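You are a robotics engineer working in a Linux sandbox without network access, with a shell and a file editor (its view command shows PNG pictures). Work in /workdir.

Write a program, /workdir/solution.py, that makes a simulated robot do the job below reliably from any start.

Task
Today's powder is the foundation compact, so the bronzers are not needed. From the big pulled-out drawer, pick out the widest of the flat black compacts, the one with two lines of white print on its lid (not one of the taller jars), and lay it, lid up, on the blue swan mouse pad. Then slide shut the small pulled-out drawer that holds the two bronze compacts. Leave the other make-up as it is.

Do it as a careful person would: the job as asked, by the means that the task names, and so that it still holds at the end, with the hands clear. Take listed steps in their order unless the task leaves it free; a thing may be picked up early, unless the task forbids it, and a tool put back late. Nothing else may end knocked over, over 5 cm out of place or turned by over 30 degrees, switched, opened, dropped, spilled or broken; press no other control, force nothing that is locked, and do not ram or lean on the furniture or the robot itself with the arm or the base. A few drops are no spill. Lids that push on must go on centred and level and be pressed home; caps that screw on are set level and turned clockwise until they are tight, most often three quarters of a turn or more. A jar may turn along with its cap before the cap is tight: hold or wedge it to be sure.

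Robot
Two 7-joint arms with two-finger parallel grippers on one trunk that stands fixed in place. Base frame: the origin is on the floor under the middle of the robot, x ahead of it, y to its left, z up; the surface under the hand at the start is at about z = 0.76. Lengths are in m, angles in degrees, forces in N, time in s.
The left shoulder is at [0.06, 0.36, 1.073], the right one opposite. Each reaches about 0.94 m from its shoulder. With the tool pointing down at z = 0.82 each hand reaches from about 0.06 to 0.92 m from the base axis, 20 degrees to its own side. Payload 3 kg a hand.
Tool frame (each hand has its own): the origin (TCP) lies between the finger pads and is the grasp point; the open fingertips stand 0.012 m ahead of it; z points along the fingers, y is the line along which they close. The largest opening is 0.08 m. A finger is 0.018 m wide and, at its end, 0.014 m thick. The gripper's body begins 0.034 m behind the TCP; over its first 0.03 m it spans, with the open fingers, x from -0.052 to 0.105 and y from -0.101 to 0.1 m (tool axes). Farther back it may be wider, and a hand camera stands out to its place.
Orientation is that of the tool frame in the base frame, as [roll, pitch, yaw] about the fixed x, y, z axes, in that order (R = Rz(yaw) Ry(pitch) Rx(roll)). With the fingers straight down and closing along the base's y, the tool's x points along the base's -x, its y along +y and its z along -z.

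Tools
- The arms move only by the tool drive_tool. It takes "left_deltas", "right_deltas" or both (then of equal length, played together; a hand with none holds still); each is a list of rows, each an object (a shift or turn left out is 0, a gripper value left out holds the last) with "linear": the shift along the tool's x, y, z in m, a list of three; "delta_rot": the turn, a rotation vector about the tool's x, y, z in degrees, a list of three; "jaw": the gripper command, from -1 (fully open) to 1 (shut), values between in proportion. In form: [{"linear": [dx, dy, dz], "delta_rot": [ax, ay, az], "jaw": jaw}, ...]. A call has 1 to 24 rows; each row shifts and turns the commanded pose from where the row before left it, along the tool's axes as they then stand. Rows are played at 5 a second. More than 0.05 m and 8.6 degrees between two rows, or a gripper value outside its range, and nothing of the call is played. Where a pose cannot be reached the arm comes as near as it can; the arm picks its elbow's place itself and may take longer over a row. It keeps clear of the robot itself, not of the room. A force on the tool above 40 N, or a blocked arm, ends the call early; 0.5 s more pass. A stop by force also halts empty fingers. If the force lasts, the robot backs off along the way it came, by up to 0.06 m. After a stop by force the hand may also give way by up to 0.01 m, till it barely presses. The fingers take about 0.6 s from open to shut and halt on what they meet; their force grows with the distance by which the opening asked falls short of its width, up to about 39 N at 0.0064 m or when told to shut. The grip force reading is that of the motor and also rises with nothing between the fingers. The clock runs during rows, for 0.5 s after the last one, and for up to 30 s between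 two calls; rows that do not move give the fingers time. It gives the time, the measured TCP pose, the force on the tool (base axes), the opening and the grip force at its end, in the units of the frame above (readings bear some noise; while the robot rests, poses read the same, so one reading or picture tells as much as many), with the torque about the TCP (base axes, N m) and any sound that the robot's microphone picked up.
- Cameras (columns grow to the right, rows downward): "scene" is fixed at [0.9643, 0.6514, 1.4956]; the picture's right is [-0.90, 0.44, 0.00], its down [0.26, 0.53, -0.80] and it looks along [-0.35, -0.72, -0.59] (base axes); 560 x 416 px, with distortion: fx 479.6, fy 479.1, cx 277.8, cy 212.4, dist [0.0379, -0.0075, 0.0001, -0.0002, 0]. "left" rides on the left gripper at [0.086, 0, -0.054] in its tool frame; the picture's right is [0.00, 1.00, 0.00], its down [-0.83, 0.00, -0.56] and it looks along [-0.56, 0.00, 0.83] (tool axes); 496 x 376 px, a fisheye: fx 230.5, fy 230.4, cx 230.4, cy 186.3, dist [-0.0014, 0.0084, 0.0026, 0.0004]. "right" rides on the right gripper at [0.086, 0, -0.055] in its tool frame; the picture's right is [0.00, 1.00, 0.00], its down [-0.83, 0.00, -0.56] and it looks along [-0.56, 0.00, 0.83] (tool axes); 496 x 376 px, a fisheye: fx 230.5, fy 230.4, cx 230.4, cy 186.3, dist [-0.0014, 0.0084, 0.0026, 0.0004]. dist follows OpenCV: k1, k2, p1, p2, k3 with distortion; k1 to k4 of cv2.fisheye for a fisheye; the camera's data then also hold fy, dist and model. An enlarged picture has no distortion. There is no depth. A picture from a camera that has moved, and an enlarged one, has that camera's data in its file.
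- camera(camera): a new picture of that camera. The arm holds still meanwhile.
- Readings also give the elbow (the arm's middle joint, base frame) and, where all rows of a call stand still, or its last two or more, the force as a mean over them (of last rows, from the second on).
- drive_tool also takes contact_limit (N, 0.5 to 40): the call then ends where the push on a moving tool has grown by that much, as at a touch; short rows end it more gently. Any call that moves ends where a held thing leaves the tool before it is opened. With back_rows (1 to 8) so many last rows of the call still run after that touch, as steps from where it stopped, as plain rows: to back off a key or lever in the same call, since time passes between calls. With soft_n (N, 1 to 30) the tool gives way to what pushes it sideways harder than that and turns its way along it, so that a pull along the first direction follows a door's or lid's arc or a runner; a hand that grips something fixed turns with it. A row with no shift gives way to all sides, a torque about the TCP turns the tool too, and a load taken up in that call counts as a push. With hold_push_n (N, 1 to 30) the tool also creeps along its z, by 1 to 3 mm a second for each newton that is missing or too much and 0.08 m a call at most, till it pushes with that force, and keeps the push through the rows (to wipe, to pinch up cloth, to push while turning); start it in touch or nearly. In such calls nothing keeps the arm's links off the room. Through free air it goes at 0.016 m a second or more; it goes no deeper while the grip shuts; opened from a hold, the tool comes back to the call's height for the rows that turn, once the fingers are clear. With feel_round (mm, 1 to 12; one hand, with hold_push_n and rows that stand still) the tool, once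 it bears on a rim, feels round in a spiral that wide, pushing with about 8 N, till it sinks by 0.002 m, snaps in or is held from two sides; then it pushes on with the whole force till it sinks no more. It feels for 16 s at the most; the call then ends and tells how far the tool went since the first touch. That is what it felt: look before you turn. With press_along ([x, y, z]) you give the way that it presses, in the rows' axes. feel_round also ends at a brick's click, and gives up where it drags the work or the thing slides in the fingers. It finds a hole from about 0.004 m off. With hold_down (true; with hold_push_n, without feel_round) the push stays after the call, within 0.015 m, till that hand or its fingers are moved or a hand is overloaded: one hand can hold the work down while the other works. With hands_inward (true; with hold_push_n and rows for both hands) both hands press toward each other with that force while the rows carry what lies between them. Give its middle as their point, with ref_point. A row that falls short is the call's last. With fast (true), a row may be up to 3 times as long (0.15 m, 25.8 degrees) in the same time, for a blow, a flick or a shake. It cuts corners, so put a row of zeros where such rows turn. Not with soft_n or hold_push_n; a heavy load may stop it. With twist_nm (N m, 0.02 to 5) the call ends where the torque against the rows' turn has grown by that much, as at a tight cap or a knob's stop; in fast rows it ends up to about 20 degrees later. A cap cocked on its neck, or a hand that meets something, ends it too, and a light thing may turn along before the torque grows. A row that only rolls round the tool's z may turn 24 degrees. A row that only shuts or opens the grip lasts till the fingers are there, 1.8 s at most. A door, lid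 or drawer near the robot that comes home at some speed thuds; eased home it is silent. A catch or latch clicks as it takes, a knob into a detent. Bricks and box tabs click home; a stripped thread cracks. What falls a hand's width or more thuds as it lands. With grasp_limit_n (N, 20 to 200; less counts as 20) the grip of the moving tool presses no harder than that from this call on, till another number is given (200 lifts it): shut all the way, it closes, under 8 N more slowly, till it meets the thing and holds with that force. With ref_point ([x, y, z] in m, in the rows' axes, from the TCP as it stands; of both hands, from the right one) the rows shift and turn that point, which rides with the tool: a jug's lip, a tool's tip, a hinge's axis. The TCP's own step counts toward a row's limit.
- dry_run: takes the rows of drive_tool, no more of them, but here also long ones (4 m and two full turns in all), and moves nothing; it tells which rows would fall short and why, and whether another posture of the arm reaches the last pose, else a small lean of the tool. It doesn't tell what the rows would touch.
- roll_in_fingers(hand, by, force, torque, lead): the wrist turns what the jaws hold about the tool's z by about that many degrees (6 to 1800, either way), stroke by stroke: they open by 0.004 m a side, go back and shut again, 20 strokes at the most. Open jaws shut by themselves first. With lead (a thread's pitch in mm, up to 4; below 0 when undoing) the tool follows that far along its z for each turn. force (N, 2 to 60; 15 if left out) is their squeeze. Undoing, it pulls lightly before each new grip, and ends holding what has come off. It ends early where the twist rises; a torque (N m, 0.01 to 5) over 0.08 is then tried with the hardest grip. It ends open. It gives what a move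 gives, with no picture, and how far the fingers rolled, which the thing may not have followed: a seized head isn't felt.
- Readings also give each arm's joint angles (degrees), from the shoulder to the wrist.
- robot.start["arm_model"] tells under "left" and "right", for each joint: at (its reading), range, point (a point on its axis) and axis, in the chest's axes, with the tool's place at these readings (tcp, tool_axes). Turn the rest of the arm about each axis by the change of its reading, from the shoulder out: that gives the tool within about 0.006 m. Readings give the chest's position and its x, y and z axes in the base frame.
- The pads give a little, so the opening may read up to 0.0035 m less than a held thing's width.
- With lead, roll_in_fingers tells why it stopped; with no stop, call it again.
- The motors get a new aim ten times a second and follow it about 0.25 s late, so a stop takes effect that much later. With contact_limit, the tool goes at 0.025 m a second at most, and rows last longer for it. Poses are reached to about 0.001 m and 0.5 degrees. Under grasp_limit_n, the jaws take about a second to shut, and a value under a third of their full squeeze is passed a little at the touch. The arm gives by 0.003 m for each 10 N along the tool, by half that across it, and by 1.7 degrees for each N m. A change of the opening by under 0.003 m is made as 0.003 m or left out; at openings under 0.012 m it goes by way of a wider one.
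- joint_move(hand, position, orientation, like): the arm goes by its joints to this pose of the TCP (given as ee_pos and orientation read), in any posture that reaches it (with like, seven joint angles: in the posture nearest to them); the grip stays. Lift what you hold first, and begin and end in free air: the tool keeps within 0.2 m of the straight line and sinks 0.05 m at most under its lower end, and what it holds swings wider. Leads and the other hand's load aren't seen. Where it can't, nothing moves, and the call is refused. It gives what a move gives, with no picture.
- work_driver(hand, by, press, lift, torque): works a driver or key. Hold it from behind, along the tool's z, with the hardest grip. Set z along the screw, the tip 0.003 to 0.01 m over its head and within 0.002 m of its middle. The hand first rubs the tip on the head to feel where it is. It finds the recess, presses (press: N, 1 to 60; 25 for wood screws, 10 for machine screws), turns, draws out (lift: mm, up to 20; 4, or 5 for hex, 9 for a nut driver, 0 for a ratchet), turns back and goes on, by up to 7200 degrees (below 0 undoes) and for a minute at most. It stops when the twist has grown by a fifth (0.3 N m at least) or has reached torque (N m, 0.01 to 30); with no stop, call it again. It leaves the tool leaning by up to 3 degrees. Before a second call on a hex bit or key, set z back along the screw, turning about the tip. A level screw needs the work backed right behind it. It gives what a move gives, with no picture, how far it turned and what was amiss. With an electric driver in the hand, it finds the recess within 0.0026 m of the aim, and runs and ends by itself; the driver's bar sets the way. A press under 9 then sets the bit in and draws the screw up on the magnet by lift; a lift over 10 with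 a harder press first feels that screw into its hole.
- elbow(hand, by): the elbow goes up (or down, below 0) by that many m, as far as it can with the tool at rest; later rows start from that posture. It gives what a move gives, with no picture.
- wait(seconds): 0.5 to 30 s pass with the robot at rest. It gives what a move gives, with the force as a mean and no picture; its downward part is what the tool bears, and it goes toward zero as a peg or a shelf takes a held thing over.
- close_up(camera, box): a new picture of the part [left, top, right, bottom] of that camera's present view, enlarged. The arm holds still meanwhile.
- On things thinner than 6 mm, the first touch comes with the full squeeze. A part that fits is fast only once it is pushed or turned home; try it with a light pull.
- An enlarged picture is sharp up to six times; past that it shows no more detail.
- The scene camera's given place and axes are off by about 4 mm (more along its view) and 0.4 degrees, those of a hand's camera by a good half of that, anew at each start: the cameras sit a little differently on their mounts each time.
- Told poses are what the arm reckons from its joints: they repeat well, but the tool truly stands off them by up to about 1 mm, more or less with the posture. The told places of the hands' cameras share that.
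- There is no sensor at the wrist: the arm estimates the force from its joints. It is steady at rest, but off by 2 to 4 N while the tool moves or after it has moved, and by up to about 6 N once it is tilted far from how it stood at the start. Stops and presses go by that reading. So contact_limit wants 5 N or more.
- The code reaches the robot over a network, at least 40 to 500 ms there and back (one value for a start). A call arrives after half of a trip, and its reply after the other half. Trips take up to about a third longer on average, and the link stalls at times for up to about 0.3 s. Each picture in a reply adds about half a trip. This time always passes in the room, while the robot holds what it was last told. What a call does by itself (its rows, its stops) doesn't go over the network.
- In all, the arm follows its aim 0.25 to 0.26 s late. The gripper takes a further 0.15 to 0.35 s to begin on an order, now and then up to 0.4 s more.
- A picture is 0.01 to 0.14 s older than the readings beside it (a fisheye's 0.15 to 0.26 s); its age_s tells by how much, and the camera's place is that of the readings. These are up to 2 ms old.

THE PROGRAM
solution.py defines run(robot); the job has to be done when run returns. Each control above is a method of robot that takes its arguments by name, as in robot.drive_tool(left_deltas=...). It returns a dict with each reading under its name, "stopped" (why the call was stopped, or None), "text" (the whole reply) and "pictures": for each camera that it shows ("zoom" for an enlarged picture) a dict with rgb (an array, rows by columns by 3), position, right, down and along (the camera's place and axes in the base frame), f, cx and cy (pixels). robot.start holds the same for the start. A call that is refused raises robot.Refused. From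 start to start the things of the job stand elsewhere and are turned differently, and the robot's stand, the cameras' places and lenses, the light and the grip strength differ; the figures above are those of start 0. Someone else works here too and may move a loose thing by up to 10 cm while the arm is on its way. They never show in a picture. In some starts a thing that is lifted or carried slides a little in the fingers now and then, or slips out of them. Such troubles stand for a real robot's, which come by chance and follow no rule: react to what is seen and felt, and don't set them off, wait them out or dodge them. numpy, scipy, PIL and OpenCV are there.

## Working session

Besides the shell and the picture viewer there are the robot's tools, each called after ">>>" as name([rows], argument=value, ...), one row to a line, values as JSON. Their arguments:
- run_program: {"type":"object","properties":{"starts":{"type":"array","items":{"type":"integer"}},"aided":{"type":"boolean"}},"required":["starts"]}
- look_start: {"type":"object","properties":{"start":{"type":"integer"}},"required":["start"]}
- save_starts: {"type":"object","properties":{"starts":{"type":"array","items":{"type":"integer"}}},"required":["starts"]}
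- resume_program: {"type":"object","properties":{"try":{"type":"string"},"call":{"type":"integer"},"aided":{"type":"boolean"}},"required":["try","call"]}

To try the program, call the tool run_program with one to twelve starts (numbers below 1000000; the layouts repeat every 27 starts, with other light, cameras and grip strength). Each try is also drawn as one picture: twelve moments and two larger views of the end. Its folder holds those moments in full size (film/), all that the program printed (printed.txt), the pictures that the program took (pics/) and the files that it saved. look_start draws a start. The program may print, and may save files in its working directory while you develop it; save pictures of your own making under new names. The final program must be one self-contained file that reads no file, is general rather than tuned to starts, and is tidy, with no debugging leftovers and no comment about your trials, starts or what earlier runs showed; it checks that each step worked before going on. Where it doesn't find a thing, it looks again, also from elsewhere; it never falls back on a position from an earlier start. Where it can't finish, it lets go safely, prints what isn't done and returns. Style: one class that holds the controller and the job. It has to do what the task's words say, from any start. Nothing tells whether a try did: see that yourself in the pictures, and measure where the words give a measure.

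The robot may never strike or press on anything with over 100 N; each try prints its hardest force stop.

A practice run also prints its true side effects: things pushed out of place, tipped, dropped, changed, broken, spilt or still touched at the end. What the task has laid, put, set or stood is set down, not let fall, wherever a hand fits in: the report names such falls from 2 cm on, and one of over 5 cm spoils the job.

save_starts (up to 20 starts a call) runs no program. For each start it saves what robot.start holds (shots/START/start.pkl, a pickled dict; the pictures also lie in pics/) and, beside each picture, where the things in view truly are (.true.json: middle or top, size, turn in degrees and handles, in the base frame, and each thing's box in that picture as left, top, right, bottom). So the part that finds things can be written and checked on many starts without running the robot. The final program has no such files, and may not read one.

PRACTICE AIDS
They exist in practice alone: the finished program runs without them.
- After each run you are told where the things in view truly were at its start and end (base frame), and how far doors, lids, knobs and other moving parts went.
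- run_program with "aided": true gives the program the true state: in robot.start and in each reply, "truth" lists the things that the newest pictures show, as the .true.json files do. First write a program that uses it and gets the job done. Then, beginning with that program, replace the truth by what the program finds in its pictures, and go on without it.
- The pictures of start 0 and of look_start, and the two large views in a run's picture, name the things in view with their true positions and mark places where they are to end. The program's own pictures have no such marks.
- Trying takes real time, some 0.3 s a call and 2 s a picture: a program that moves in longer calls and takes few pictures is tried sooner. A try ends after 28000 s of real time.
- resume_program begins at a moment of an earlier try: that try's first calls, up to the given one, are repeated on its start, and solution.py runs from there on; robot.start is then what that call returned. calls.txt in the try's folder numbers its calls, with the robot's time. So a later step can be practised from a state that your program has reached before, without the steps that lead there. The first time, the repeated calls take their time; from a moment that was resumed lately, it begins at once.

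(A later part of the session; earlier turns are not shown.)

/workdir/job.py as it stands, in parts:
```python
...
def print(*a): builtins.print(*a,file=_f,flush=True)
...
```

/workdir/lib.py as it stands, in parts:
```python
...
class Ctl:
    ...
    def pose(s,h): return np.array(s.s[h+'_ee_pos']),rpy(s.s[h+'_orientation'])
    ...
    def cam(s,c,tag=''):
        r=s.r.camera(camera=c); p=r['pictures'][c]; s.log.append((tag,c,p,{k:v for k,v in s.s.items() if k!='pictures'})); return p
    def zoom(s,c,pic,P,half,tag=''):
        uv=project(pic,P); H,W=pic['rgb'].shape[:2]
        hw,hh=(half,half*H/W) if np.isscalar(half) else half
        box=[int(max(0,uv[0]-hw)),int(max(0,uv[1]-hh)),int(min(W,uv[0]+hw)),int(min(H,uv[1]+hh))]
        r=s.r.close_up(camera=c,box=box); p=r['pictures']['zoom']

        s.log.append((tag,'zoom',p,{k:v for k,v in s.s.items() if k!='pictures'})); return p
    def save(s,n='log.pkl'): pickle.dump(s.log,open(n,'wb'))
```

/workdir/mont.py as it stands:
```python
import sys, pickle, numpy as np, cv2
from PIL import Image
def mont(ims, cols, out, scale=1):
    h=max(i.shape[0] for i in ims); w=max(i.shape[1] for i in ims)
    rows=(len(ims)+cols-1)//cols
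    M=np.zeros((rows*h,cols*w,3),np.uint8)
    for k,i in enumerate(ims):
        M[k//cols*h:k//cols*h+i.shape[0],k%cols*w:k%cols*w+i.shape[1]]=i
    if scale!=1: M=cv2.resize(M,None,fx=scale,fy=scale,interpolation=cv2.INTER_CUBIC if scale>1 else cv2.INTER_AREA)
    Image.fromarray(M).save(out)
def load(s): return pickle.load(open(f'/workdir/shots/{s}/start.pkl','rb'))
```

View /workdir/v/a.png

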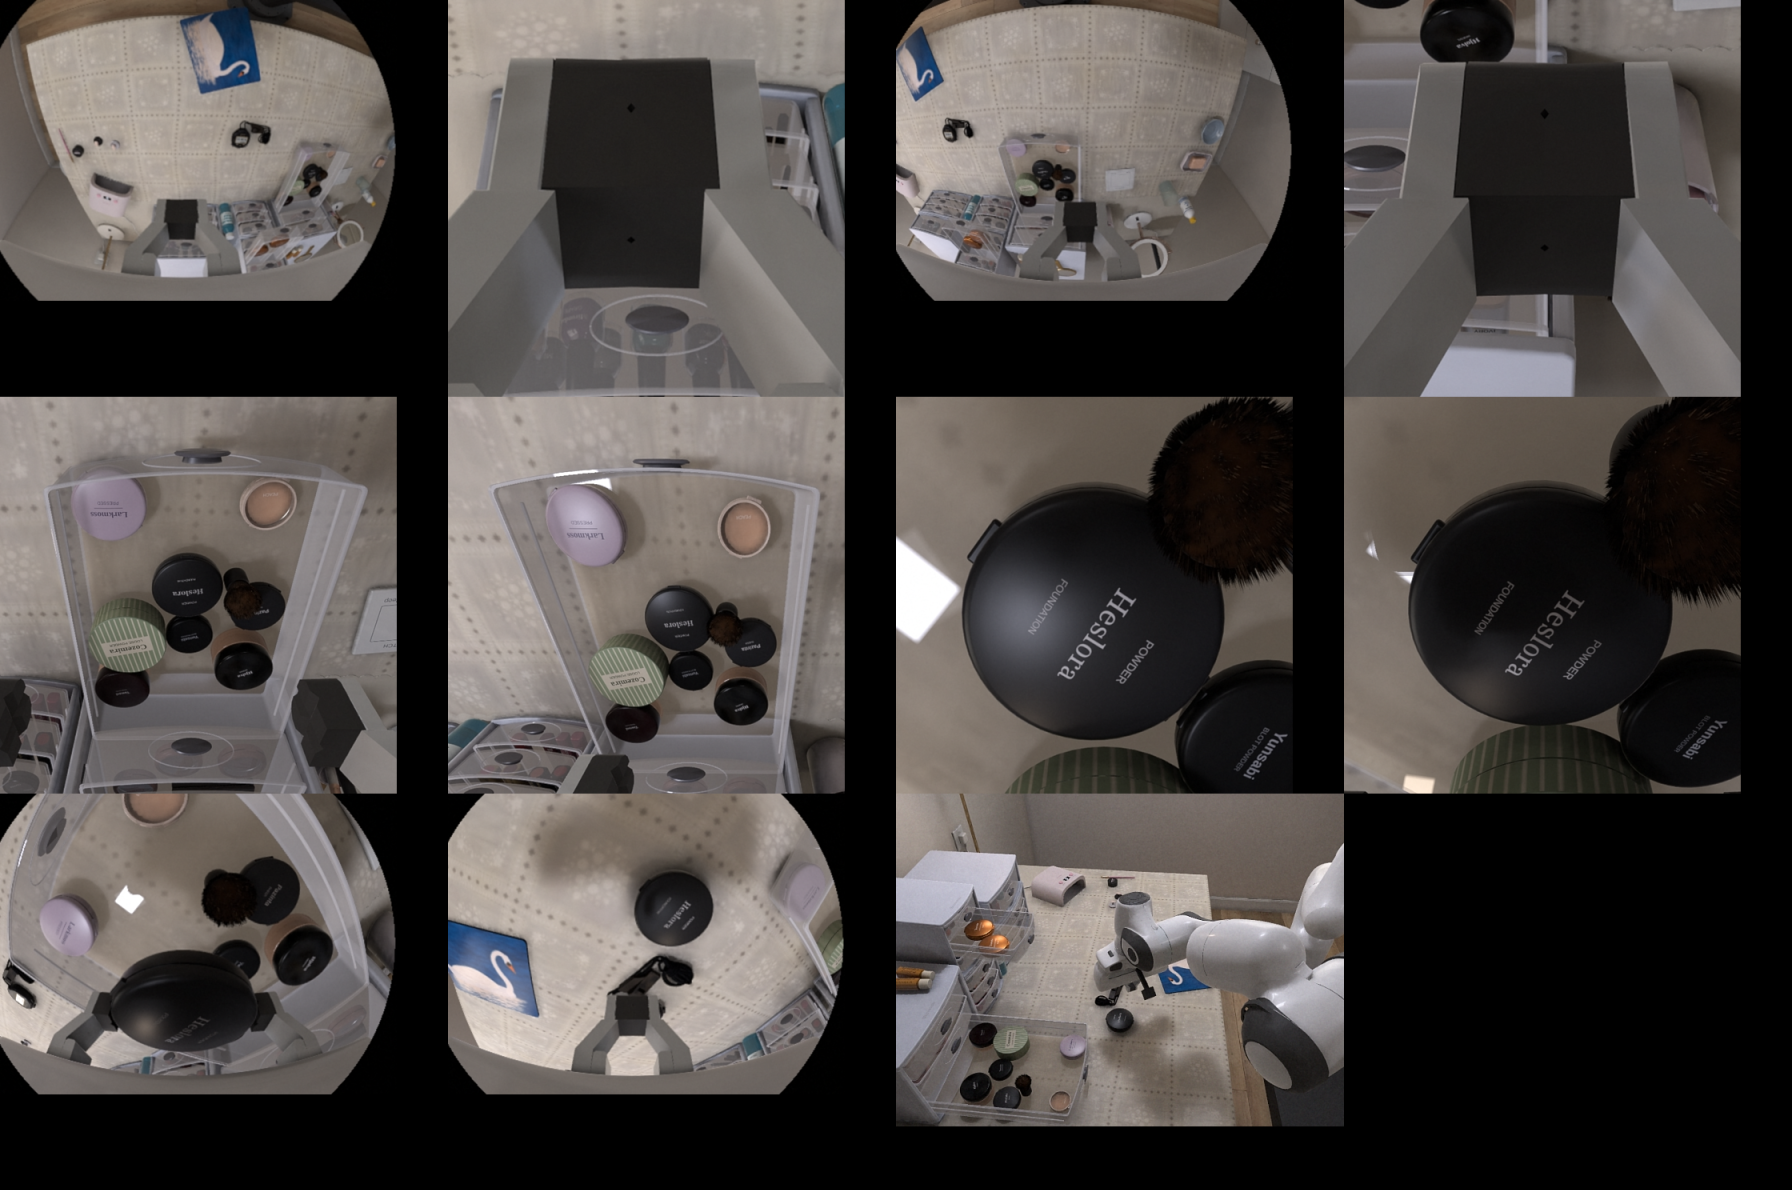

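>>> run_program(starts=[1,2,3,5,6,7,8,19], aided=true)

```text
start 1: the program ran to its end; ended at 52 s after 42 calls; force stops 0; side effects: none; picture: runs/009_start1/film.png
truly, at the start (base frame, m): large black compact middle [0.718, 0.225, 0.778], turned -88.0 degrees; swan mouse pad top [0.366, 0.052, 0.764], turned -122.0 degrees; upper narrow unit middle drawer middle [0.852, -0.006, 1.008], slid to 0.15 (shut 0.0, open 0.176); sunny bronzer compact lid middle [0.828, 0.023, 1.011], turned to -0.0 degrees (shut 0.0, open 115.0); sunny bronzer compact middle [0.828, 0.023, 1.001], turned -78.0 degrees; stopwatch middle [0.572, -0.117, 0.769], turned -93.0 degrees; amber bronzer compact lid middle [0.888, -0.035, 1.011], turned to -0.0 degrees (shut 0.0, open 115.0); stopwatch lanyard middle [0.524, -0.11, 0.762]; stopwatch lanyard middle [0.529, -0.102, 0.763]; amber bronzer compact middle [0.888, -0.035, 1.001], turned -78.0 degrees; whistle middle [0.539, -0.065, 0.769], turned -100.0 degrees; stopwatch lanyard middle [0.533, -0.039, 0.763]; knotted lanyard hank middle [0.568, -0.032, 0.767], turned -98.0 degrees; lipstick middle [0.947, -0.047, 1.058], turned -75.0 degrees; nail polish cap middle [0.931, -0.232, 0.961], turned -73.0 degrees; nail polish cap middle [0.937, -0.193, 0.961], turned -67.0 degrees
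truly, at the end (base frame, m): large black compact middle [0.367, 0.051, 0.77], turned -85.0 degrees; swan mouse pad top [0.366, 0.052, 0.764], turned -122.0 degrees; upper narrow unit middle drawer middle [0.852, -0.006, 1.008], slid to 0.15 (shut 0.0, open 0.176); sunny bronzer compact lid middle [0.828, 0.023, 1.011], turned to -0.0 degrees (shut 0.0, open 115.0); sunny bronzer compact middle [0.828, 0.023, 1.001], turned -78.0 degrees; amber bronzer compact lid middle [0.888, -0.035, 1.011], turned to -0.0 degrees (shut 0.0, open 115.0); amber bronzer compact middle [0.888, -0.035, 1.001], turned -78.0 degrees; lipstick middle [0.947, -0.047, 1.058], turned -75.0 degrees; lipstick middle [0.95, 0.042, 1.058], turned -95.0 degrees; lipstick middle [0.954, 0.009, 1.058], turned -101.0 degrees; lipstick cap middle [0.963, -0.043, 1.058], turned -75.0 degrees; lipstick cap middle [0.967, 0.041, 1.058], turned -95.0 degrees; lipstick cap middle [0.971, 0.005, 1.058], turned -101.0 degrees; perfume roller cap middle [0.937, 0.143, 1.009], turned 87.0 degrees; perfume roller cap middle [0.931, 0.168, 1.009], turned 96.0 degrees; knotted lanyard hank middle [0.568, -0.032, 0.767], turned -98.0 degrees
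truly, parts that move: upper narrow unit middle drawer slides from 0 (shut) to 176 (open) mm: 150 at the start, 150 to 150 on the way, 150 at the end; sunny bronzer compact lid turns from 0 (shut) to 115 (open) degrees: -0 at the start, -0 to -0 on the way, -0 at the end; amber bronzer compact lid turns from 0 (shut) to 115 (open) degrees: -0 at the start, -0 to -0 on the way, -0 at the end; lilac compact lid turns from 0 (shut) to 115 (open) degrees: -0 at the start, -0 to -0 on the way, -0 at the end; little peach compact lid turns from 0 (shut) to 115 (open) degrees: -0 at the start, -0 to -0 on the way, -0 at the end; large black compact lid turns from 0 (shut) to 115 (open) degrees: -0 at the start, -0 to -0 on the way, -0 at the end; large unit bottom drawer slides from 0 (shut) to 306 (open) mm: 301 at the start, 301 to 301 on the way, 301 at the end; grey compact lid turns from 0 (shut) to 115 (open) degrees: -0 at the start, -0 to -0 on the way, -0 at the end

start 2: the program ran to its end; ended at 21 s after 25 calls; force stops 0; side effects: kabuki brush tipped; kabuki brush was pushed out of place; black compact was dropped, not set down; large black compact was let fall 6 cm into its place; picture: runs/009_start2/film.png
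truly, at the start (base frame, m): large black compact middle [0.718, 0.225, 0.778], turned -88.0 degrees; swan mouse pad top [0.326, -0.14, 0.764], turned 46.0 degrees; upper narrow unit middle drawer middle [0.852, -0.006, 1.008], slid to 0.15 (shut 0.0, open 0.176); sunny bronzer compact lid middle [0.828, 0.023, 1.011], turned to -0.0 degrees (shut 0.0, open 115.0); perfume roller cap middle [0.931, 0.168, 1.009], turned 96.0 degrees; kabuki brush middle [0.713, 0.277, 0.801], turned -90.0 degrees; sunny bronzer compact middle [0.828, 0.023, 1.001], turned -78.0 degrees; little peach compact lid middle [0.624, 0.297, 0.783], turned to -0.0 degrees (shut 0.0, open 115.0); perfume roller cap middle [0.937, 0.143, 1.009], turned 87.0 degrees; little peach compact middle [0.625, 0.297, 0.776], turned -110.0 degrees; large black compact lid middle [0.718, 0.225, 0.788], turned to -0.0 degrees (shut 0.0, open 115.0); lilac compact lid middle [0.624, 0.149, 0.788], turned to -0.0 degrees (shut 0.0, open 115.0); stopwatch lanyard middle [0.524, -0.11, 0.762]; stopwatch middle [0.572, -0.117, 0.769], turned -94.0 degrees; stopwatch lanyard middle [0.529, -0.102, 0.763]; grey compact lid middle [0.749, 0.305, 0.786], turned to -0.0 degrees (shut 0.0, open 115.0)
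truly, at the end (base frame, m): large black compact middle [0.721, 0.221, 0.778], turned -97.0 degrees; swan mouse pad top [0.326, -0.14, 0.764], turned 46.0 degrees; upper narrow unit middle drawer middle [0.852, -0.006, 1.008], slid to 0.15 (shut 0.0, open 0.176); large black compact lid middle [0.721, 0.221, 0.788], turned to -0.0 degrees (shut 0.0, open 115.0); large unit bottom drawer middle [0.754, 0.23, 0.789], slid to 0.3011 (shut 0.0, open 0.306); small black compact lid middle [0.789, 0.23, 0.785], turned to -0.0 degrees (shut 0.0, open 115.0); striped powder box lid middle [0.783, 0.158, 0.8], turned -78.0 degrees; small black compact middle [0.789, 0.23, 0.777], turned 102.0 degrees; grey compact lid middle [0.749, 0.305, 0.786], turned to -0.0 degrees (shut 0.0, open 115.0); kabuki brush middle [0.671, 0.3, 0.789], turned -166.0 degrees; grey compact middle [0.749, 0.305, 0.777], turned 60.0 degrees; striped powder box middle [0.783, 0.158, 0.788], turned -78.0 degrees; black powder jar lid middle [0.821, 0.294, 0.807], turned -62.0 degrees; little peach compact lid middle [0.624, 0.297, 0.783], turned to -0.0 degrees (shut 0.0, open 115.0); lilac compact lid middle [0.624, 0.149, 0.788], turned to -0.0 degrees (shut 0.0, open 115.0); black powder jar middle [0.821, 0.294, 0.792], turned -62.0 degrees
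truly, parts that move: upper narrow unit middle drawer slides from 0 (shut) to 176 (open) mm: 150 at the start, 150 to 150 on the way, 150 at the end; sunny bronzer compact lid turns from 0 (shut) to 115 (open) degrees: -0 at the start, -0 to -0 on the way, -0 at the end; little peach compact lid turns from 0 (shut) to 115 (open) degrees: -0 at the start, -0 to -0 on the way, -0 at the end; large black compact lid turns from 0 (shut) to 115 (open) degrees: -0 at the start, -0 to -0 on the way, -0 at the end; lilac compact lid turns from 0 (shut) to 115 (open) degrees: -0 at the start, -0 to -0 on the way, -0 at the end; grey compact lid turns from 0 (shut) to 115 (open) degrees: -0 at the start, -0 to -0 on the way, -0 at the end; large unit bottom drawer slides from 0 (shut) to 306 (open) mm: 301 at the start, 301 to 301.1 on the way, 301.1 at the end; small black compact lid turns from 0 (shut) to 115 (open) degrees: -0 at the start, -0 to -0 on the way, -0 at the end
LOST lift stopped in row 7 (left hand): the held thing left the tool; the commanded pose is now the measured one 0.0533 [0.7181, 0.226, 0.878] []

start 3: the program ran to its end; ended at 24 s after 25 calls; force stops 0; side effects: none; picture: runs/009_start3/film.png
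truly, at the start (base frame, m): large black compact middle [0.768, 0.025, 0.778], turned -88.0 degrees; swan mouse pad top [0.42, -0.12, 0.764], turned -75.0 degrees; upper narrow unit middle drawer middle [0.902, -0.206, 1.008], slid to 0.15 (shut 0.0, open 0.176)
truly, at the end (base frame, m): large black compact middle [0.77, 0.024, 0.778], turned -88.0 degrees; swan mouse pad top [0.42, -0.12, 0.764], turned -75.0 degrees; upper narrow unit middle drawer middle [0.902, -0.206, 1.008], slid to 0.15 (shut 0.0, open 0.176); large black compact lid middle [0.77, 0.024, 0.788], turned to -0.0 degrees (shut 0.0, open 115.0); large unit bottom drawer middle [0.804, 0.03, 0.789], slid to 0.301 (shut 0.0, open 0.306); kabuki brush middle [0.762, 0.077, 0.801], turned -90.0 degrees; small black compact lid middle [0.839, 0.03, 0.785], turned to -0.0 degrees (shut 0.0, open 115.0); small black compact middle [0.839, 0.03, 0.777], turned 102.0 degrees; striped powder box lid middle [0.833, -0.042, 0.8], turned -78.0 degrees; grey compact lid middle [0.799, 0.105, 0.786], turned to -0.0 degrees (shut 0.0, open 115.0); grey compact middle [0.798, 0.105, 0.777], turned 60.0 degrees; striped powder box middle [0.833, -0.042, 0.788], turned -78.0 degrees; black powder jar lid middle [0.871, 0.094, 0.807], turned -62.0 degrees; lilac compact lid middle [0.674, -0.051, 0.788], turned to -0.0 degrees (shut 0.0, open 115.0); little peach compact lid middle [0.674, 0.097, 0.783], turned to -0.0 degrees (shut 0.0, open 115.0); little peach compact middle [0.675, 0.097, 0.776], turned -110.0 degrees
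truly, parts that move: upper narrow unit middle drawer slides from 0 (shut) to 176 (open) mm: 150 at the start, 150 to 150 on the way, 150 at the end; lilac compact lid turns from 0 (shut) to 115 (open) degrees: -0 at the start, -0 to -0 on the way, -0 at the end; little peach compact lid turns from 0 (shut) to 115 (open) degrees: -0 at the start, -0 to -0 on the way, -0 at the end; large black compact lid turns from 0 (shut) to 115 (open) degrees: -0 at the start, -0 to -0 on the way, -0 at the end; sunny bronzer compact lid turns from 0 (shut) to 115 (open) degrees: -0 at the start, -0 to -0 on the way, -0 at the end; large unit bottom drawer slides from 0 (shut) to 306 (open) mm: 301 at the start, 301 to 301 on the way, 301 at the end; grey compact lid turns from 0 (shut) to 115 (open) degrees: -0 at the start, -0 to -0 on the way, -0 at the end; small black compact lid turns from 0 (shut) to 115 (open) degrees: -0 at the start, -0 to -0 on the way, -0 at the end
LOST lift stopped in row 5 (left hand): the held thing left the tool; the commanded pose is now the measured one 0.058 [0.7679, 0.0243, 0.8394] []

start 5: the program ran to its end; ended at 43 s after 43 calls; force stops 0; side effects: none; picture: runs/009_start5/film.png
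truly, at the start (base frame, m): large black compact middle [0.718, 0.075, 0.778], turned -88.0 degrees; swan mouse pad top [0.311, -0.157, 0.764], turned 106.0 degrees; upper narrow unit middle drawer middle [0.852, -0.156, 1.008], slid to 0.15 (shut 0.0, open 0.176); sunny bronzer compact lid middle [0.828, -0.127, 1.011], turned to -0.0 degrees (shut 0.0, open 115.0)
truly, at the end (base frame, m): large black compact middle [0.311, -0.158, 0.77], turned -107.0 degrees; swan mouse pad top [0.311, -0.157, 0.764], turned 106.0 degrees; upper narrow unit middle drawer middle [0.852, -0.156, 1.008], slid to 0.15 (shut 0.0, open 0.176); sunny bronzer compact lid middle [0.828, -0.127, 1.011], turned to -0.0 degrees (shut 0.0, open 115.0); sunny bronzer compact middle [0.828, -0.127, 1.001], turned -78.0 degrees; amber bronzer compact lid middle [0.888, -0.186, 1.011], turned to -0.0 degrees (shut 0.0, open 115.0); amber bronzer compact middle [0.888, -0.186, 1.001], turned -78.0 degrees; lipstick middle [0.947, -0.197, 1.058], turned -75.0 degrees; lipstick middle [0.95, -0.108, 1.058], turned -95.0 degrees; lipstick middle [0.954, -0.141, 1.058], turned -101.0 degrees; lipstick cap middle [0.963, -0.193, 1.058], turned -75.0 degrees; lipstick cap middle [0.967, -0.109, 1.058], turned -95.0 degrees; lipstick cap middle [0.971, -0.145, 1.058], turned -101.0 degrees; perfume roller cap middle [0.937, -0.007, 1.009], turned 87.0 degrees; perfume roller cap middle [0.931, 0.018, 1.009], turned 96.0 degrees; knotted lanyard hank middle [0.568, -0.182, 0.767], turned -98.0 degrees
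truly, parts that move: upper narrow unit middle drawer slides from 0 (shut) to 176 (open) mm: 150 at the start, 150 to 150 on the way, 150 at the end; sunny bronzer compact lid turns from 0 (shut) to 115 (open) degrees: -0 at the start, -0 to -0 on the way, -0 at the end; lilac compact lid turns from 0 (shut) to 115 (open) degrees: -0 at the start, -0 to -0 on the way, -0 at the end; little peach compact lid turns from 0 (shut) to 115 (open) degrees: -0 at the start, -0 to -0 on the way, -0 at the end; large black compact lid turns from 0 (shut) to 115 (open) degrees: -0 at the start, -0 to 0.2 on the way, 0 at the end; large unit bottom drawer slides from 0 (shut) to 306 (open) mm: 301 at the start, 301 to 301.1 on the way, 301.1 at the end; grey compact lid turns from 0 (shut) to 115 (open) degrees: -0 at the start, -0 to -0 on the way, -0 at the end; small black compact lid turns from 0 (shut) to 115 (open) degrees: -0 at the start, -0 to -0 on the way, -0 at the end

start 6: the program ran to its end; ended at 42 s after 42 calls; force stops 0; side effects: none; picture: runs/009_start6/film.png
truly, at the start (base frame, m): large black compact middle [0.718, 0.225, 0.778], turned -88.0 degrees; swan mouse pad top [0.404, 0.151, 0.764], turned 59.0 degrees; upper narrow unit middle drawer middle [0.852, -0.006, 1.008], slid to 0.15 (shut 0.0, open 0.176); sunny bronzer compact lid middle [0.828, 0.023, 1.011], turned to -0.0 degrees (shut 0.0, open 115.0); sunny bronzer compact middle [0.828, 0.023, 1.001], turned -78.0 degrees; amber bronzer compact lid middle [0.888, -0.036, 1.011], turned to -0.0 degrees (shut 0.0, open 115.0); perfume roller cap middle [0.931, 0.168, 1.009], turned 96.0 degrees; amber bronzer compact middle [0.888, -0.036, 1.001], turned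 -78.0 degrees; perfume roller cap middle [0.937, 0.143, 1.009], turned 87.0 degrees; lipstick middle [0.947, -0.047, 1.058], turned -75.0 degrees; perfume roller middle [0.965, 0.171, 1.009], turned 96.0 degrees; kabuki brush middle [0.713, 0.277, 0.801], turned -90.0 degrees; stopwatch middle [0.572, -0.117, 0.769], turned -94.0 degrees; lipstick middle [0.954, 0.009, 1.058], turned -101.0 degrees; little peach compact lid middle [0.624, 0.297, 0.783], turned to -0.0 degrees (shut 0.0, open 115.0); foundation bottle middle [0.964, 0.308, 0.935], turned -92.0 degrees
truly, at the end (base frame, m): large black compact middle [0.404, 0.15, 0.77], turned -71.0 degrees; swan mouse pad top [0.404, 0.151, 0.764], turned 59.0 degrees; upper narrow unit middle drawer middle [0.852, -0.006, 1.008], slid to 0.15 (shut 0.0, open 0.176); sunny bronzer compact lid middle [0.828, 0.023, 1.011], turned to -0.0 degrees (shut 0.0, open 115.0); sunny bronzer compact middle [0.828, 0.023, 1.001], turned -78.0 degrees; amber bronzer compact lid middle [0.888, -0.036, 1.011], turned to -0.0 degrees (shut 0.0, open 115.0); amber bronzer compact middle [0.888, -0.036, 1.001], turned -78.0 degrees; lipstick middle [0.947, -0.047, 1.058], turned -75.0 degrees; lipstick middle [0.95, 0.042, 1.058], turned -95.0 degrees; lipstick middle [0.954, 0.009, 1.058], turned -101.0 degrees; lipstick cap middle [0.963, -0.043, 1.058], turned -75.0 degrees; lipstick cap middle [0.967, 0.041, 1.058], turned -95.0 degrees; lipstick cap middle [0.971, 0.005, 1.058], turned -101.0 degrees; perfume roller cap middle [0.937, 0.143, 1.009], turned 87.0 degrees; perfume roller cap middle [0.931, 0.168, 1.009], turned 96.0 degrees; knotted lanyard hank middle [0.568, -0.032, 0.767], turned -98.0 degrees
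truly, parts that move: upper narrow unit middle drawer slides from 0 (shut) to 176 (open) mm: 150 at the start, 150 to 150 on the way, 150 at the end; sunny bronzer compact lid turns from 0 (shut) to 115 (open) degrees: -0 at the start, -0 to -0 on the way, -0 at the end; amber bronzer compact lid turns from 0 (shut) to 115 (open) degrees: -0 at the start, -0 to -0 on the way, -0 at the end; little peach compact lid turns from 0 (shut) to 115 (open) degrees: -0 at the start, -0 to -0 on the way, -0 at the end; lilac compact lid turns from 0 (shut) to 115 (open) degrees: -0 at the start, -0 to -0 on the way, -0 at the end; large black compact lid turns from 0 (shut) to 115 (open) degrees: -0 at the start, -0 to -0 on the way, -0 at the end; large unit bottom drawer slides from 0 (shut) to 306 (open) mm: 301 at the start, 301 to 301.1 on the way, 301.1 at the end; grey compact lid turns from 0 (shut) to 115 (open) degrees: -0 at the start, -0 to -0 on the way, -0 at the end

start 7: the program ran to its end; ended at 47 s after 43 calls; force stops 0; side effects: none; picture: runs/009_start7/film.png
truly, at the start (base frame, m): large black compact middle [0.718, 0.025, 0.778], turned -88.0 degrees; swan mouse pad top [0.372, -0.384, 0.764], turned -10.0 degrees; upper narrow unit middle drawer middle [0.852, -0.206, 1.008], slid to 0.15 (shut 0.0, open 0.176); sunny bronzer compact lid middle [0.828, -0.177, 1.011], turned to -0.0 degrees (shut 0.0, open 115.0); sunny bronzer compact middle [0.828, -0.177, 1.001], turned -78.0 degrees; perfume roller cap middle [0.931, -0.032, 1.009], turned 96.0 degrees; swan mouse pad middle [0.372, -0.384, 0.762], turned -9.0 degrees; perfume roller cap middle [0.937, -0.057, 1.009], turned 87.0 degrees; kabuki brush middle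 [0.713, 0.077, 0.801], turned -90.0 degrees; stopwatch lanyard middle [0.524, -0.31, 0.762]
truly, at the end (base frame, m): large black compact middle [0.364, -0.366, 0.77], turned -110.0 degrees; swan mouse pad top [0.372, -0.384, 0.764], turned -10.0 degrees; upper narrow unit middle drawer middle [0.852, -0.206, 1.008], slid to 0.15 (shut 0.0, open 0.176); sunny bronzer compact lid middle [0.828, -0.177, 1.011], turned to -0.0 degrees (shut 0.0, open 115.0); sunny bronzer compact middle [0.828, -0.177, 1.001], turned -78.0 degrees; amber bronzer compact lid middle [0.888, -0.236, 1.011], turned to -0.0 degrees (shut 0.0, open 115.0); amber bronzer compact middle [0.888, -0.236, 1.001], turned -78.0 degrees; lipstick middle [0.947, -0.247, 1.058], turned -75.0 degrees; lipstick middle [0.95, -0.158, 1.058], turned -95.0 degrees; lipstick middle [0.954, -0.191, 1.058], turned -101.0 degrees; lipstick cap middle [0.963, -0.243, 1.058], turned -75.0 degrees; lipstick cap middle [0.967, -0.159, 1.058], turned -95.0 degrees; lipstick cap middle [0.971, -0.195, 1.058], turned -101.0 degrees; perfume roller cap middle [0.937, -0.057, 1.009], turned 87.0 degrees; perfume roller cap middle [0.931, -0.032, 1.009], turned 96.0 degrees; knotted lanyard hank middle [0.568, -0.232, 0.767], turned -98.0 degrees
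truly, parts that move: upper narrow unit middle drawer slides from 0 (shut) to 176 (open) mm: 150 at the start, 150 to 150 on the way, 150 at the end; sunny bronzer compact lid turns from 0 (shut) to 115 (open) degrees: -0 at the start, -0 to -0 on the way, -0 at the end; lilac compact lid turns from 0 (shut) to 115 (open) degrees: -0 at the start, -0 to -0 on the way, -0 at the end; little peach compact lid turns from 0 (shut) to 115 (open) degrees: -0 at the start, -0 to -0 on the way, -0 at the end; large black compact lid turns from 0 (shut) to 115 (open) degrees: -0 at the start, -0 to 0.1 on the way, -0 at the end; large unit bottom drawer slides from 0 (shut) to 306 (open) mm: 301 at the start, 300.9 to 301 on the way, 300.9 at the end; grey compact lid turns from 0 (shut) to 115 (open) degrees: -0 at the start, -0 to -0 on the way, -0 at the end; small black compact lid turns from 0 (shut) to 115 (open) degrees: -0 at the start, -0 to -0 on the way, -0 at the end

start 8: the program ran to its end; ended at 19 s after 25 calls; force stops 0; side effects: kabuki brush tipped; kabuki brush was pushed out of place; black compact was dropped, not set down; large black compact was let fall 7 cm into its place; picture: runs/009_start8/film.png
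truly, at the start (base frame, m): large black compact middle [0.768, 0.025, 0.778], turned -88.0 degrees; swan mouse pad top [0.443, -0.082, 0.764], turned 75.0 degrees; upper narrow unit middle drawer middle [0.902, -0.206, 1.008], slid to 0.15 (shut 0.0, open 0.176); kabuki brush middle [0.762, 0.077, 0.801], turned -90.0 degrees; little peach compact lid middle [0.674, 0.097, 0.783], turned to -0.0 degrees (shut 0.0, open 115.0); little peach compact middle [0.675, 0.097, 0.776], turned -110.0 degrees; grey compact lid middle [0.799, 0.105, 0.786], turned to -0.0 degrees (shut 0.0, open 115.0); grey compact middle [0.798, 0.105, 0.777], turned 60.0 degrees; stopwatch lanyard middle [0.574, -0.31, 0.762]; stopwatch lanyard middle [0.579, -0.302, 0.763]; large black compact lid middle [0.768, 0.025, 0.788], turned to -0.0 degrees (shut 0.0, open 115.0); black powder jar lid middle [0.871, 0.094, 0.807], turned -62.0 degrees; whistle middle [0.589, -0.265, 0.769], turned -100.0 degrees; perfume roller cap middle [0.981, -0.032, 1.009], turned 96.0 degrees; stopwatch lanyard middle [0.583, -0.239, 0.763]; stopwatch lanyard middle [0.587, -0.243, 0.762]
truly, at the end (base frame, m): large black compact middle [0.773, 0.018, 0.778], turned -88.0 degrees; swan mouse pad top [0.443, -0.082, 0.764], turned 75.0 degrees; upper narrow unit middle drawer middle [0.902, -0.206, 1.008], slid to 0.15 (shut 0.0, open 0.176); large black compact lid middle [0.772, 0.018, 0.788], turned to -0.0 degrees (shut 0.0, open 115.0); large unit bottom drawer middle [0.804, 0.03, 0.789], slid to 0.3009 (shut 0.0, open 0.306); small black compact lid middle [0.839, 0.03, 0.785], turned to -0.0 degrees (shut 0.0, open 115.0); striped powder box lid middle [0.833, -0.042, 0.8], turned -78.0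 degrees; small black compact middle [0.839, 0.03, 0.777], turned 102.0 degrees; grey compact lid middle [0.799, 0.105, 0.786], turned to -0.0 degrees (shut 0.0, open 115.0); grey compact middle [0.799, 0.105, 0.777], turned 60.0 degrees; kabuki brush middle [0.739, 0.116, 0.789], turned -161.0 degrees; striped powder box middle [0.833, -0.042, 0.788], turned -78.0 degrees; black powder jar lid middle [0.871, 0.094, 0.807], turned -62.0 degrees; lilac compact lid middle [0.674, -0.051, 0.788], turned to -0.0 degrees (shut 0.0, open 115.0); little peach compact lid middle [0.674, 0.097, 0.783], turned to -0.0 degrees (shut 0.0, open 115.0); black powder jar middle [0.871, 0.094, 0.792], turned -62.0 degrees
truly, parts that move: upper narrow unit middle drawer slides from 0 (shut) to 176 (open) mm: 150 at the start, 150 to 150 on the way, 150 at the end; little peach compact lid turns from 0 (shut) to 115 (open) degrees: -0 at the start, -0 to -0 on the way, -0 at the end; grey compact lid turns from 0 (shut) to 115 (open) degrees: -0 at the start, -0 to -0 on the way, -0 at the end; large black compact lid turns from 0 (shut) to 115 (open) degrees: -0 at the start, -0 to -0 on the way, -0 at the end; large unit bottom drawer slides from 0 (shut) to 306 (open) mm: 301 at the start, 300.9 to 301 on the way, 300.9 at the end; lilac compact lid turns from 0 (shut) to 115 (open) degrees: -0 at the start, -0 to -0 on the way, -0 at the end; sunny bronzer compact lid turns from 0 (shut) to 115 (open) degrees: -0 at the start, -0 to -0 on the way, -0 at the end; small black compact lid turns from 0 (shut) to 115 (open) degrees: -0 at the start, -0 to -0 on the way, -0 at the end
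LOST lift None 0.067 [0.7686, 0.0254, 0.8778] []

start 19: the program ran to its end; ended at 50 s after 42 calls; force stops 0; side effects: none; picture: runs/009_start19/film.png
truly, at the start (base frame, m): large black compact middle [0.818, 0.025, 0.778], turned -88.0 degrees; swan mouse pad top [0.555, 0.005, 0.764], turned -79.0 degrees; upper narrow unit middle drawer middle [0.952, -0.206, 1.008], slid to 0.15 (shut 0.0, open 0.176); little peach compact lid middle [0.724, 0.097, 0.783], turned to -0.0 degrees (shut 0.0, open 115.0); sunny bronzer compact lid middle [0.928, -0.177, 1.011], turned to -0.0 degrees (shut 0.0, open 115.0); little peach compact middle [0.725, 0.097, 0.776], turned -110.0 degrees; stopwatch middle [0.672, -0.317, 0.769], turned -94.0 degrees; stopwatch lanyard middle [0.624, -0.31, 0.762]; sunny bronzer compact middle [0.928, -0.177, 1.001], turned -78.0 degrees; whistle middle [0.639, -0.266, 0.769], turned -100.0 degrees; kabuki brush middle [0.813, 0.077, 0.801], turned -90.0 degrees; stopwatch lanyard middle [0.637, -0.243, 0.762]; stopwatch lanyard middle [0.633, -0.239, 0.763]; swan mouse pad middle [0.555, 0.005, 0.762], turned -79.0 degrees; knotted lanyard hank middle [0.668, -0.232, 0.767], turned -98.0 degrees
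truly, at the end (base frame, m): large black compact middle [0.555, 0.004, 0.77], turned -76.0 degrees; swan mouse pad top [0.555, 0.005, 0.764], turned -79.0 degrees; upper narrow unit middle drawer middle [0.952, -0.206, 1.008], slid to 0.15 (shut 0.0, open 0.176); sunny bronzer compact lid middle [0.928, -0.177, 1.011], turned to -0.0 degrees (shut 0.0, open 115.0); sunny bronzer compact middle [0.928, -0.177, 1.001], turned -78.0 degrees; amber bronzer compact lid middle [0.988, -0.236, 1.011], turned to -0.0 degrees (shut 0.0, open 115.0); amber bronzer compact middle [0.988, -0.236, 1.001], turned -78.0 degrees; lipstick middle [1.047, -0.247, 1.058], turned -75.0 degrees; lipstick middle [1.05, -0.158, 1.058], turned -95.0 degrees; lipstick middle [1.054, -0.191, 1.058], turned -101.0 degrees; lipstick cap middle [1.063, -0.243, 1.058], turned -75.0 degrees; lipstick cap middle [1.067, -0.159, 1.058], turned -95.0 degrees; lipstick cap middle [1.071, -0.195, 1.058], turned -101.0 degrees; perfume roller cap middle [1.037, -0.057, 1.009], turned 87.0 degrees; perfume roller cap middle [1.031, -0.032, 1.009], turned 96.0 degrees; knotted lanyard hank middle [0.668, -0.232, 0.767], turned -98.0 degrees
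truly, parts that move: upper narrow unit middle drawer slides from 0 (shut) to 176 (open) mm: 150 at the start, 150 to 150 on the way, 150 at the end; little peach compact lid turns from 0 (shut) to 115 (open) degrees: -0 at the start, -0 to -0 on the way, -0 at the end; sunny bronzer compact lid turns from 0 (shut) to 115 (open) degrees: -0 at the start, -0 to -0 on the way, -0 at the end; lilac compact lid turns from 0 (shut) to 115 (open) degrees: -0 at the start, -0 to -0 on the way, -0 at the end; large black compact lid turns from 0 (shut) to 115 (open) degrees: -0 at the start, -0 to -0 on the way, -0 at the end; large unit bottom drawer slides from 0 (shut) to 306 (open) mm: 301 at the start, 301 to 301.1 on the way, 301.1 at the end; grey compact lid turns from 0 (shut) to 115 (open) degrees: -0 at the start, -0 to -0 on the way, -0 at the end; small black compact lid turns from 0 (shut) to 115 (open) degrees: -0 at the start, -0 to -0 on the way, -0 at the end
```

```bash
cd /workdir; for s in 2 8 3; do grep -A4 '^grip' runs/009_start$s/trace.txt | cut -c1-170; tail -4 runs/009_start$s/calls.txt | tr '\n' ';'; echo; done; grep -h '^grip\|truth E\|truth F \|truth set' runs/009_start{1,5,6,7,19}/trace.txt | cut -c1-70; ls runs/009_start8/film; python -c "
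from mont import *
import glob
ims=[]
for s in (2,8):
    f=sorted(glob.glob(f'runs/009_start{s}/film/*'))
    ims+=[np.array(Image.open(x).convert('RGB')) for x in f[-4:]]
print(ims[0].shape)
mont(ims,4,'v/a.png',0.75)
"
```

```text
grip 0.076 42.2 [-0.8, 0.4, -0.4] [0.7177, 0.2246, 0.7863]
   truth grip ([0.718, 0.224, 0.778], -88.0, 0) ([0.326, -0.14, 0.764], 46.0, None) 0.076
STOP stopped in row 7 (left hand): the held thing left the tool; the commanded pose is now the measured one
go left [0.718 0.225 0.877] -> [0.7181, 0.226, 0.878] [-179.7, 0.1, 132.1] [0.5, -0.4, -0.2] [2.0, 35.0, 10.8, 98.4, -8.0, 47.4, -31.6] 18.8
   truth lift ([0.721, 0.221, 0.778], -97.0, 0) ([0.326, -0.14, 0.764], 46.0, None) 0.0533
22 18.8 s drive_tool;23 20.4 s wait;24 20.5 s camera;25 20.6 s camera;
grip 0.0759 43.0 [-0.4, 0.4, 0.0] [0.7682, 0.025, 0.7871]
   truth grip ([0.768, 0.025, 0.778], -88.0, 0) ([0.443, -0.082, 0.764], 75.0, None) 0.0759
go left [0.768 0.025 0.877] -> [0.7686, 0.0254, 0.8778] [-179.8, -0.1, 132.1] [0.3, 0.1, 0.0] [17.1, 59.4, 14.9, 55.7, -13.8, 66.6, -17.5] 17.1
   truth lift ([0.773, 0.018, 0.778], -88.0, 0) ([0.443, -0.082, 0.764], 75.0, None) 0.067
   truth lost ([0.773, 0.018, 0.778], -88.0, 0) ([0.443, -0.082, 0.764], 75.0, None) None
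22 17.1 s drive_tool;23 18.6 s wait;24 18.7 s camera;25 18.8 s camera;
grip 0.0759 35.8 [1.6, 0.2, -1.3] [0.7681, 0.0257, 0.7864]
   truth grip ([0.769, 0.026, 0.778], -88.0, 0) ([0.42, -0.12, 0.764], -75.0, None) 0.0759
STOP stopped in row 5 (left hand): the held thing left the tool; the commanded pose is now the measured one
go left [0.768 0.025 0.877] -> [0.7679, 0.0243, 0.8394] [-179.8, -0.3, 132.0] [0.9, -0.9, -2.7] [16.9, 63.0, 15.6, 55.1, -15.4, 64.0, -16.9] 21.2
   truth lift ([0.77, 0.024, 0.778], -88.0, 0) ([0.42, -0.12, 0.764], -75.0, None) 0.058
22 21.2 s drive_tool;23 22.9 s wait;24 23.1 s camera;25 23.4 s camera;
grip 0.0759 29.5 [-1.3, 0.4, 0.4] [0.7174, 0.2247, 0.7864]
   truth E ([0.719, 0.225, 0.868], -88.0, 0) ([0.366, 0.052, 0.764], -
   truth F ([0.365, 0.053, 0.868], -85.0, 0) ([0.366, 0.052, 0.762], -
   truth set ([0.367, 0.051, 0.77], -85.0, 0) ([0.366, 0.052, 0.762], 
grip 0.0759 28.0 [-0.8, -0.2, 0.4] [0.718, 0.0746, 0.7876]
   truth E ([0.718, 0.075, 0.867], -88.0, 0) ([0.311, -0.157, 0.764], 
   truth F ([0.31, -0.155, 0.862], -107.0, 0) ([0.311, -0.157, 0.762],
   truth set ([0.311, -0.158, 0.77], -107.0, 0) ([0.311, -0.157, 0.762
grip 0.076 33.8 [-0.4, -0.2, 1.0] [0.7177, 0.2244, 0.7867]
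   truth E ([0.718, 0.225, 0.868], -88.0, 0) ([0.404, 0.151, 0.764], 5
   truth F ([0.404, 0.153, 0.87], -72.0, 0) ([0.404, 0.151, 0.762], 60
   truth set ([0.404, 0.15, 0.77], -71.0, 0) ([0.404, 0.151, 0.762], 6
grip 0.0756 40.6 [0.6, 1.3, -1.2] [0.7179, 0.0256, 0.7866]
   truth E ([0.719, 0.024, 0.868], -88.0, 0) ([0.372, -0.384, 0.764], 
   truth F ([0.365, -0.365, 0.864], -110.0, 1) ([0.372, -0.384, 0.762]
   truth set ([0.364, -0.366, 0.77], -110.0, 0) ([0.372, -0.384, 0.762
grip 0.0759 34.9 [1.0, 1.1, -0.4] [0.8176, 0.0247, 0.7867]
   truth E ([0.818, 0.025, 0.868], -89.0, 1) ([0.555, 0.005, 0.764], -
   truth F ([0.555, 0.006, 0.868], -76.0, 0) ([0.555, 0.005, 0.762], -
   truth set ([0.555, 0.004, 0.77], -76.0, 0) ([0.555, 0.005, 0.762], 
00_0s.png
01_0s.png
02_6s.png
03_6s.png
04_12s.png
05_12s.png
06_19s.png
07_19s.png
08_19s.png
09_19s.png
10_19s.png
11_19s.png
(400, 640, 3)
```

View /workdir/v/a.png

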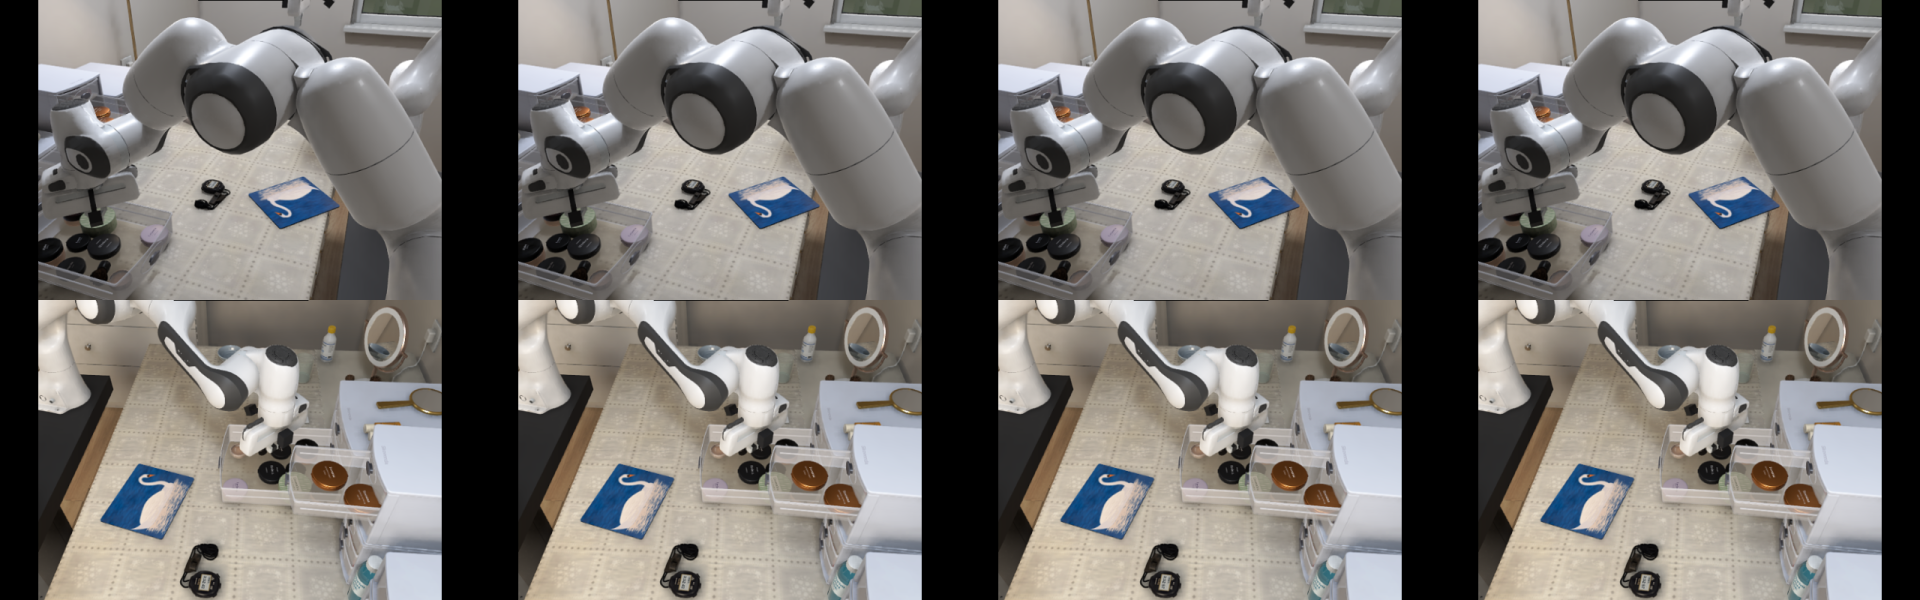

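```bash
cd /workdir; cp job.py job_collect.py; cat > job.py <<'E'
def run(robot):
    c=Ctl(robot)
    def show(r,tag):
        T={t['name']:t for t in r.get('truth') or []}
        g=lambda n:(T[n].get('centre'),T[n].get('tilt'),T[n].get('now')) if n in T else None
        print(tag,c.s['time'],c.s['left_ee_pos'][2],c.s['left_opening'],c.s['left_grip_force'],g('large black compact'),g('large black compact lid'),g('kabuki brush'))
    p=c.cam('left','g'); c.zoom('left',p,c.pose('left')[0],(125,125),'gz')
    for k in range(10):
        c.s=robot.drive_tool(left_deltas=[{'linear':[0,0,-0.01]}]); show(c.s,k)
        if k in(1,3,5): c.cam('left','l%d'%k)
        if c.s['left_opening']<0.07: break
    c.save()
E
cat lib.py job.py > solution.py
```

```text
(no output)
```

>>> resume_program(try="runs/009_start8", call=21, aided=true)

```text
start 8: the program ran to its end; ended at 23 s after 14 calls; force stops 0; side effects: kabuki brush tipped; kabuki brush was pushed out of place; black compact was dropped, not set down; large black compact was let fall 7 cm into its place; picture: runs/010_start8/film.png
truly, at the start (base frame, m): large black compact middle [0.768, 0.025, 0.778], turned -88.0 degrees; swan mouse pad top [0.443, -0.082, 0.764], turned 75.0 degrees; upper narrow unit middle drawer middle [0.902, -0.206, 1.008], slid to 0.15 (shut 0.0, open 0.176); kabuki brush middle [0.762, 0.077, 0.801], turned -90.0 degrees; little peach compact lid middle [0.674, 0.097, 0.783], turned to -0.0 degrees (shut 0.0, open 115.0); little peach compact middle [0.675, 0.097, 0.776], turned -110.0 degrees; grey compact lid middle [0.799, 0.105, 0.786], turned to -0.0 degrees (shut 0.0, open 115.0); grey compact middle [0.798, 0.105, 0.777], turned 60.0 degrees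; stopwatch lanyard middle [0.574, -0.31, 0.762]; stopwatch lanyard middle [0.579, -0.302, 0.763]; large black compact lid middle [0.768, 0.025, 0.788], turned to -0.0 degrees (shut 0.0, open 115.0); black powder jar lid middle [0.871, 0.094, 0.807], turned -62.0 degrees; whistle middle [0.589, -0.265, 0.769], turned -100.0 degrees; perfume roller cap middle [0.981, -0.032, 1.009], turned 96.0 degrees; stopwatch lanyard middle [0.583, -0.239, 0.763]; stopwatch lanyard middle [0.587, -0.243, 0.762]
truly, at the end (base frame, m): large black compact middle [0.766, 0.021, 0.778], turned -87.0 degrees; swan mouse pad top [0.443, -0.082, 0.764], turned 75.0 degrees; upper narrow unit middle drawer middle [0.902, -0.206, 1.008], slid to 0.15 (shut 0.0, open 0.176); large black compact lid middle [0.766, 0.021, 0.788], turned to -0.0 degrees (shut 0.0, open 115.0); large unit bottom drawer middle [0.804, 0.03, 0.789], slid to 0.3011 (shut 0.0, open 0.306); kabuki brush middle [0.748, 0.105, 0.804], turned -121.0 degrees; small black compact lid middle [0.839, 0.03, 0.785], turned to -0.0 degrees (shut 0.0, open 115.0); striped powder box lid middle [0.833, -0.042, 0.8], turned -78.0 degrees; small black compact middle [0.839, 0.03, 0.777], turned 102.0 degrees; grey compact lid middle [0.799, 0.105, 0.786], turned to -0.0 degrees (shut 0.0, open 115.0); grey compact middle [0.799, 0.105, 0.777], turned 60.0 degrees; striped powder box middle [0.833, -0.042, 0.788], turned -78.0 degrees; black powder jar lid middle [0.871, 0.094, 0.807], turned -62.0 degrees; lilac compact lid middle [0.674, -0.051, 0.788], turned to -0.0 degrees (shut 0.0, open 115.0); little peach compact lid middle [0.674, 0.097, 0.783], turned to -0.0 degrees (shut 0.0, open 115.0); black powder jar middle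 [0.871, 0.094, 0.792], turned -62.0 degrees
truly, parts that move: upper narrow unit middle drawer slides from 0 (shut) to 176 (open) mm: 150 at the start, 150 to 150 on the way, 150 at the end; little peach compact lid turns from 0 (shut) to 115 (open) degrees: -0 at the start, -0 to -0 on the way, -0 at the end; grey compact lid turns from 0 (shut) to 115 (open) degrees: -0 at the start, -0 to -0 on the way, -0 at the end; large black compact lid turns from 0 (shut) to 115 (open) degrees: -0 at the start, -0 to -0 on the way, -0 at the end; large unit bottom drawer slides from 0 (shut) to 306 (open) mm: 301 at the start, 301 to 301.1 on the way, 301.1 at the end; lilac compact lid turns from 0 (shut) to 115 (open) degrees: -0 at the start, -0 to -0 on the way, -0 at the end; sunny bronzer compact lid turns from 0 (shut) to 115 (open) degrees: -0 at the start, -0 to -0 on the way, -0 at the end; small black compact lid turns from 0 (shut) to 115 (open) degrees: -0 at the start, -0 to -0 on the way, -0 at the end
0 16.3 0.7961 0.0759 43.2 ([0.768, 0.025, 0.787], 0, None) ([0.768, 0.025, 0.797], None, -0.0) ([0.762, 0.077, 0.801], 0, None)
1 17.0 0.8071 0.0759 43.1 ([0.768, 0.025, 0.798], 0, None) ([0.768, 0.025, 0.808], None, -0.0) ([0.762, 0.078, 0.801], 0, None)
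2 17.9 0.8164 0.0759 42.8 ([0.768, 0.025, 0.807], 0, None) ([0.768, 0.025, 0.817], None, -0.0) ([0.762, 0.08, 0.802], 4, None)
3 18.7 0.8265 0.0759 42.5 ([0.768, 0.025, 0.817], 0, None) ([0.768, 0.025, 0.827], None, -0.0) ([0.762, 0.08, 0.802], 5, None)
4 19.5 0.8373 0.0759 43.1 ([0.768, 0.025, 0.828], 0, None) ([0.768, 0.025, 0.838], None, -0.0) ([0.762, 0.08, 0.801], 0, None)
5 20.3 0.8466 0.0759 42.9 ([0.768, 0.025, 0.837], 0, None) ([0.768, 0.025, 0.847], None, -0.0) ([0.762, 0.08, 0.801], 0, None)
6 21.1 0.8568 0.0759 43.1 ([0.768, 0.025, 0.848], 0, None) ([0.767, 0.025, 0.858], None, -0.0) ([0.762, 0.08, 0.801], 0, None)
7 21.9 0.8668 0.0759 42.9 ([0.767, 0.025, 0.858], 0, None) ([0.767, 0.025, 0.868], None, -0.0) ([0.762, 0.08, 0.801], 0, None)
8 22.7 0.8782 0.067 0.0 ([0.766, 0.021, 0.778], 0, None) ([0.766, 0.021, 0.788], None, -0.0) ([0.75, 0.102, 0.804], 20, None)
```

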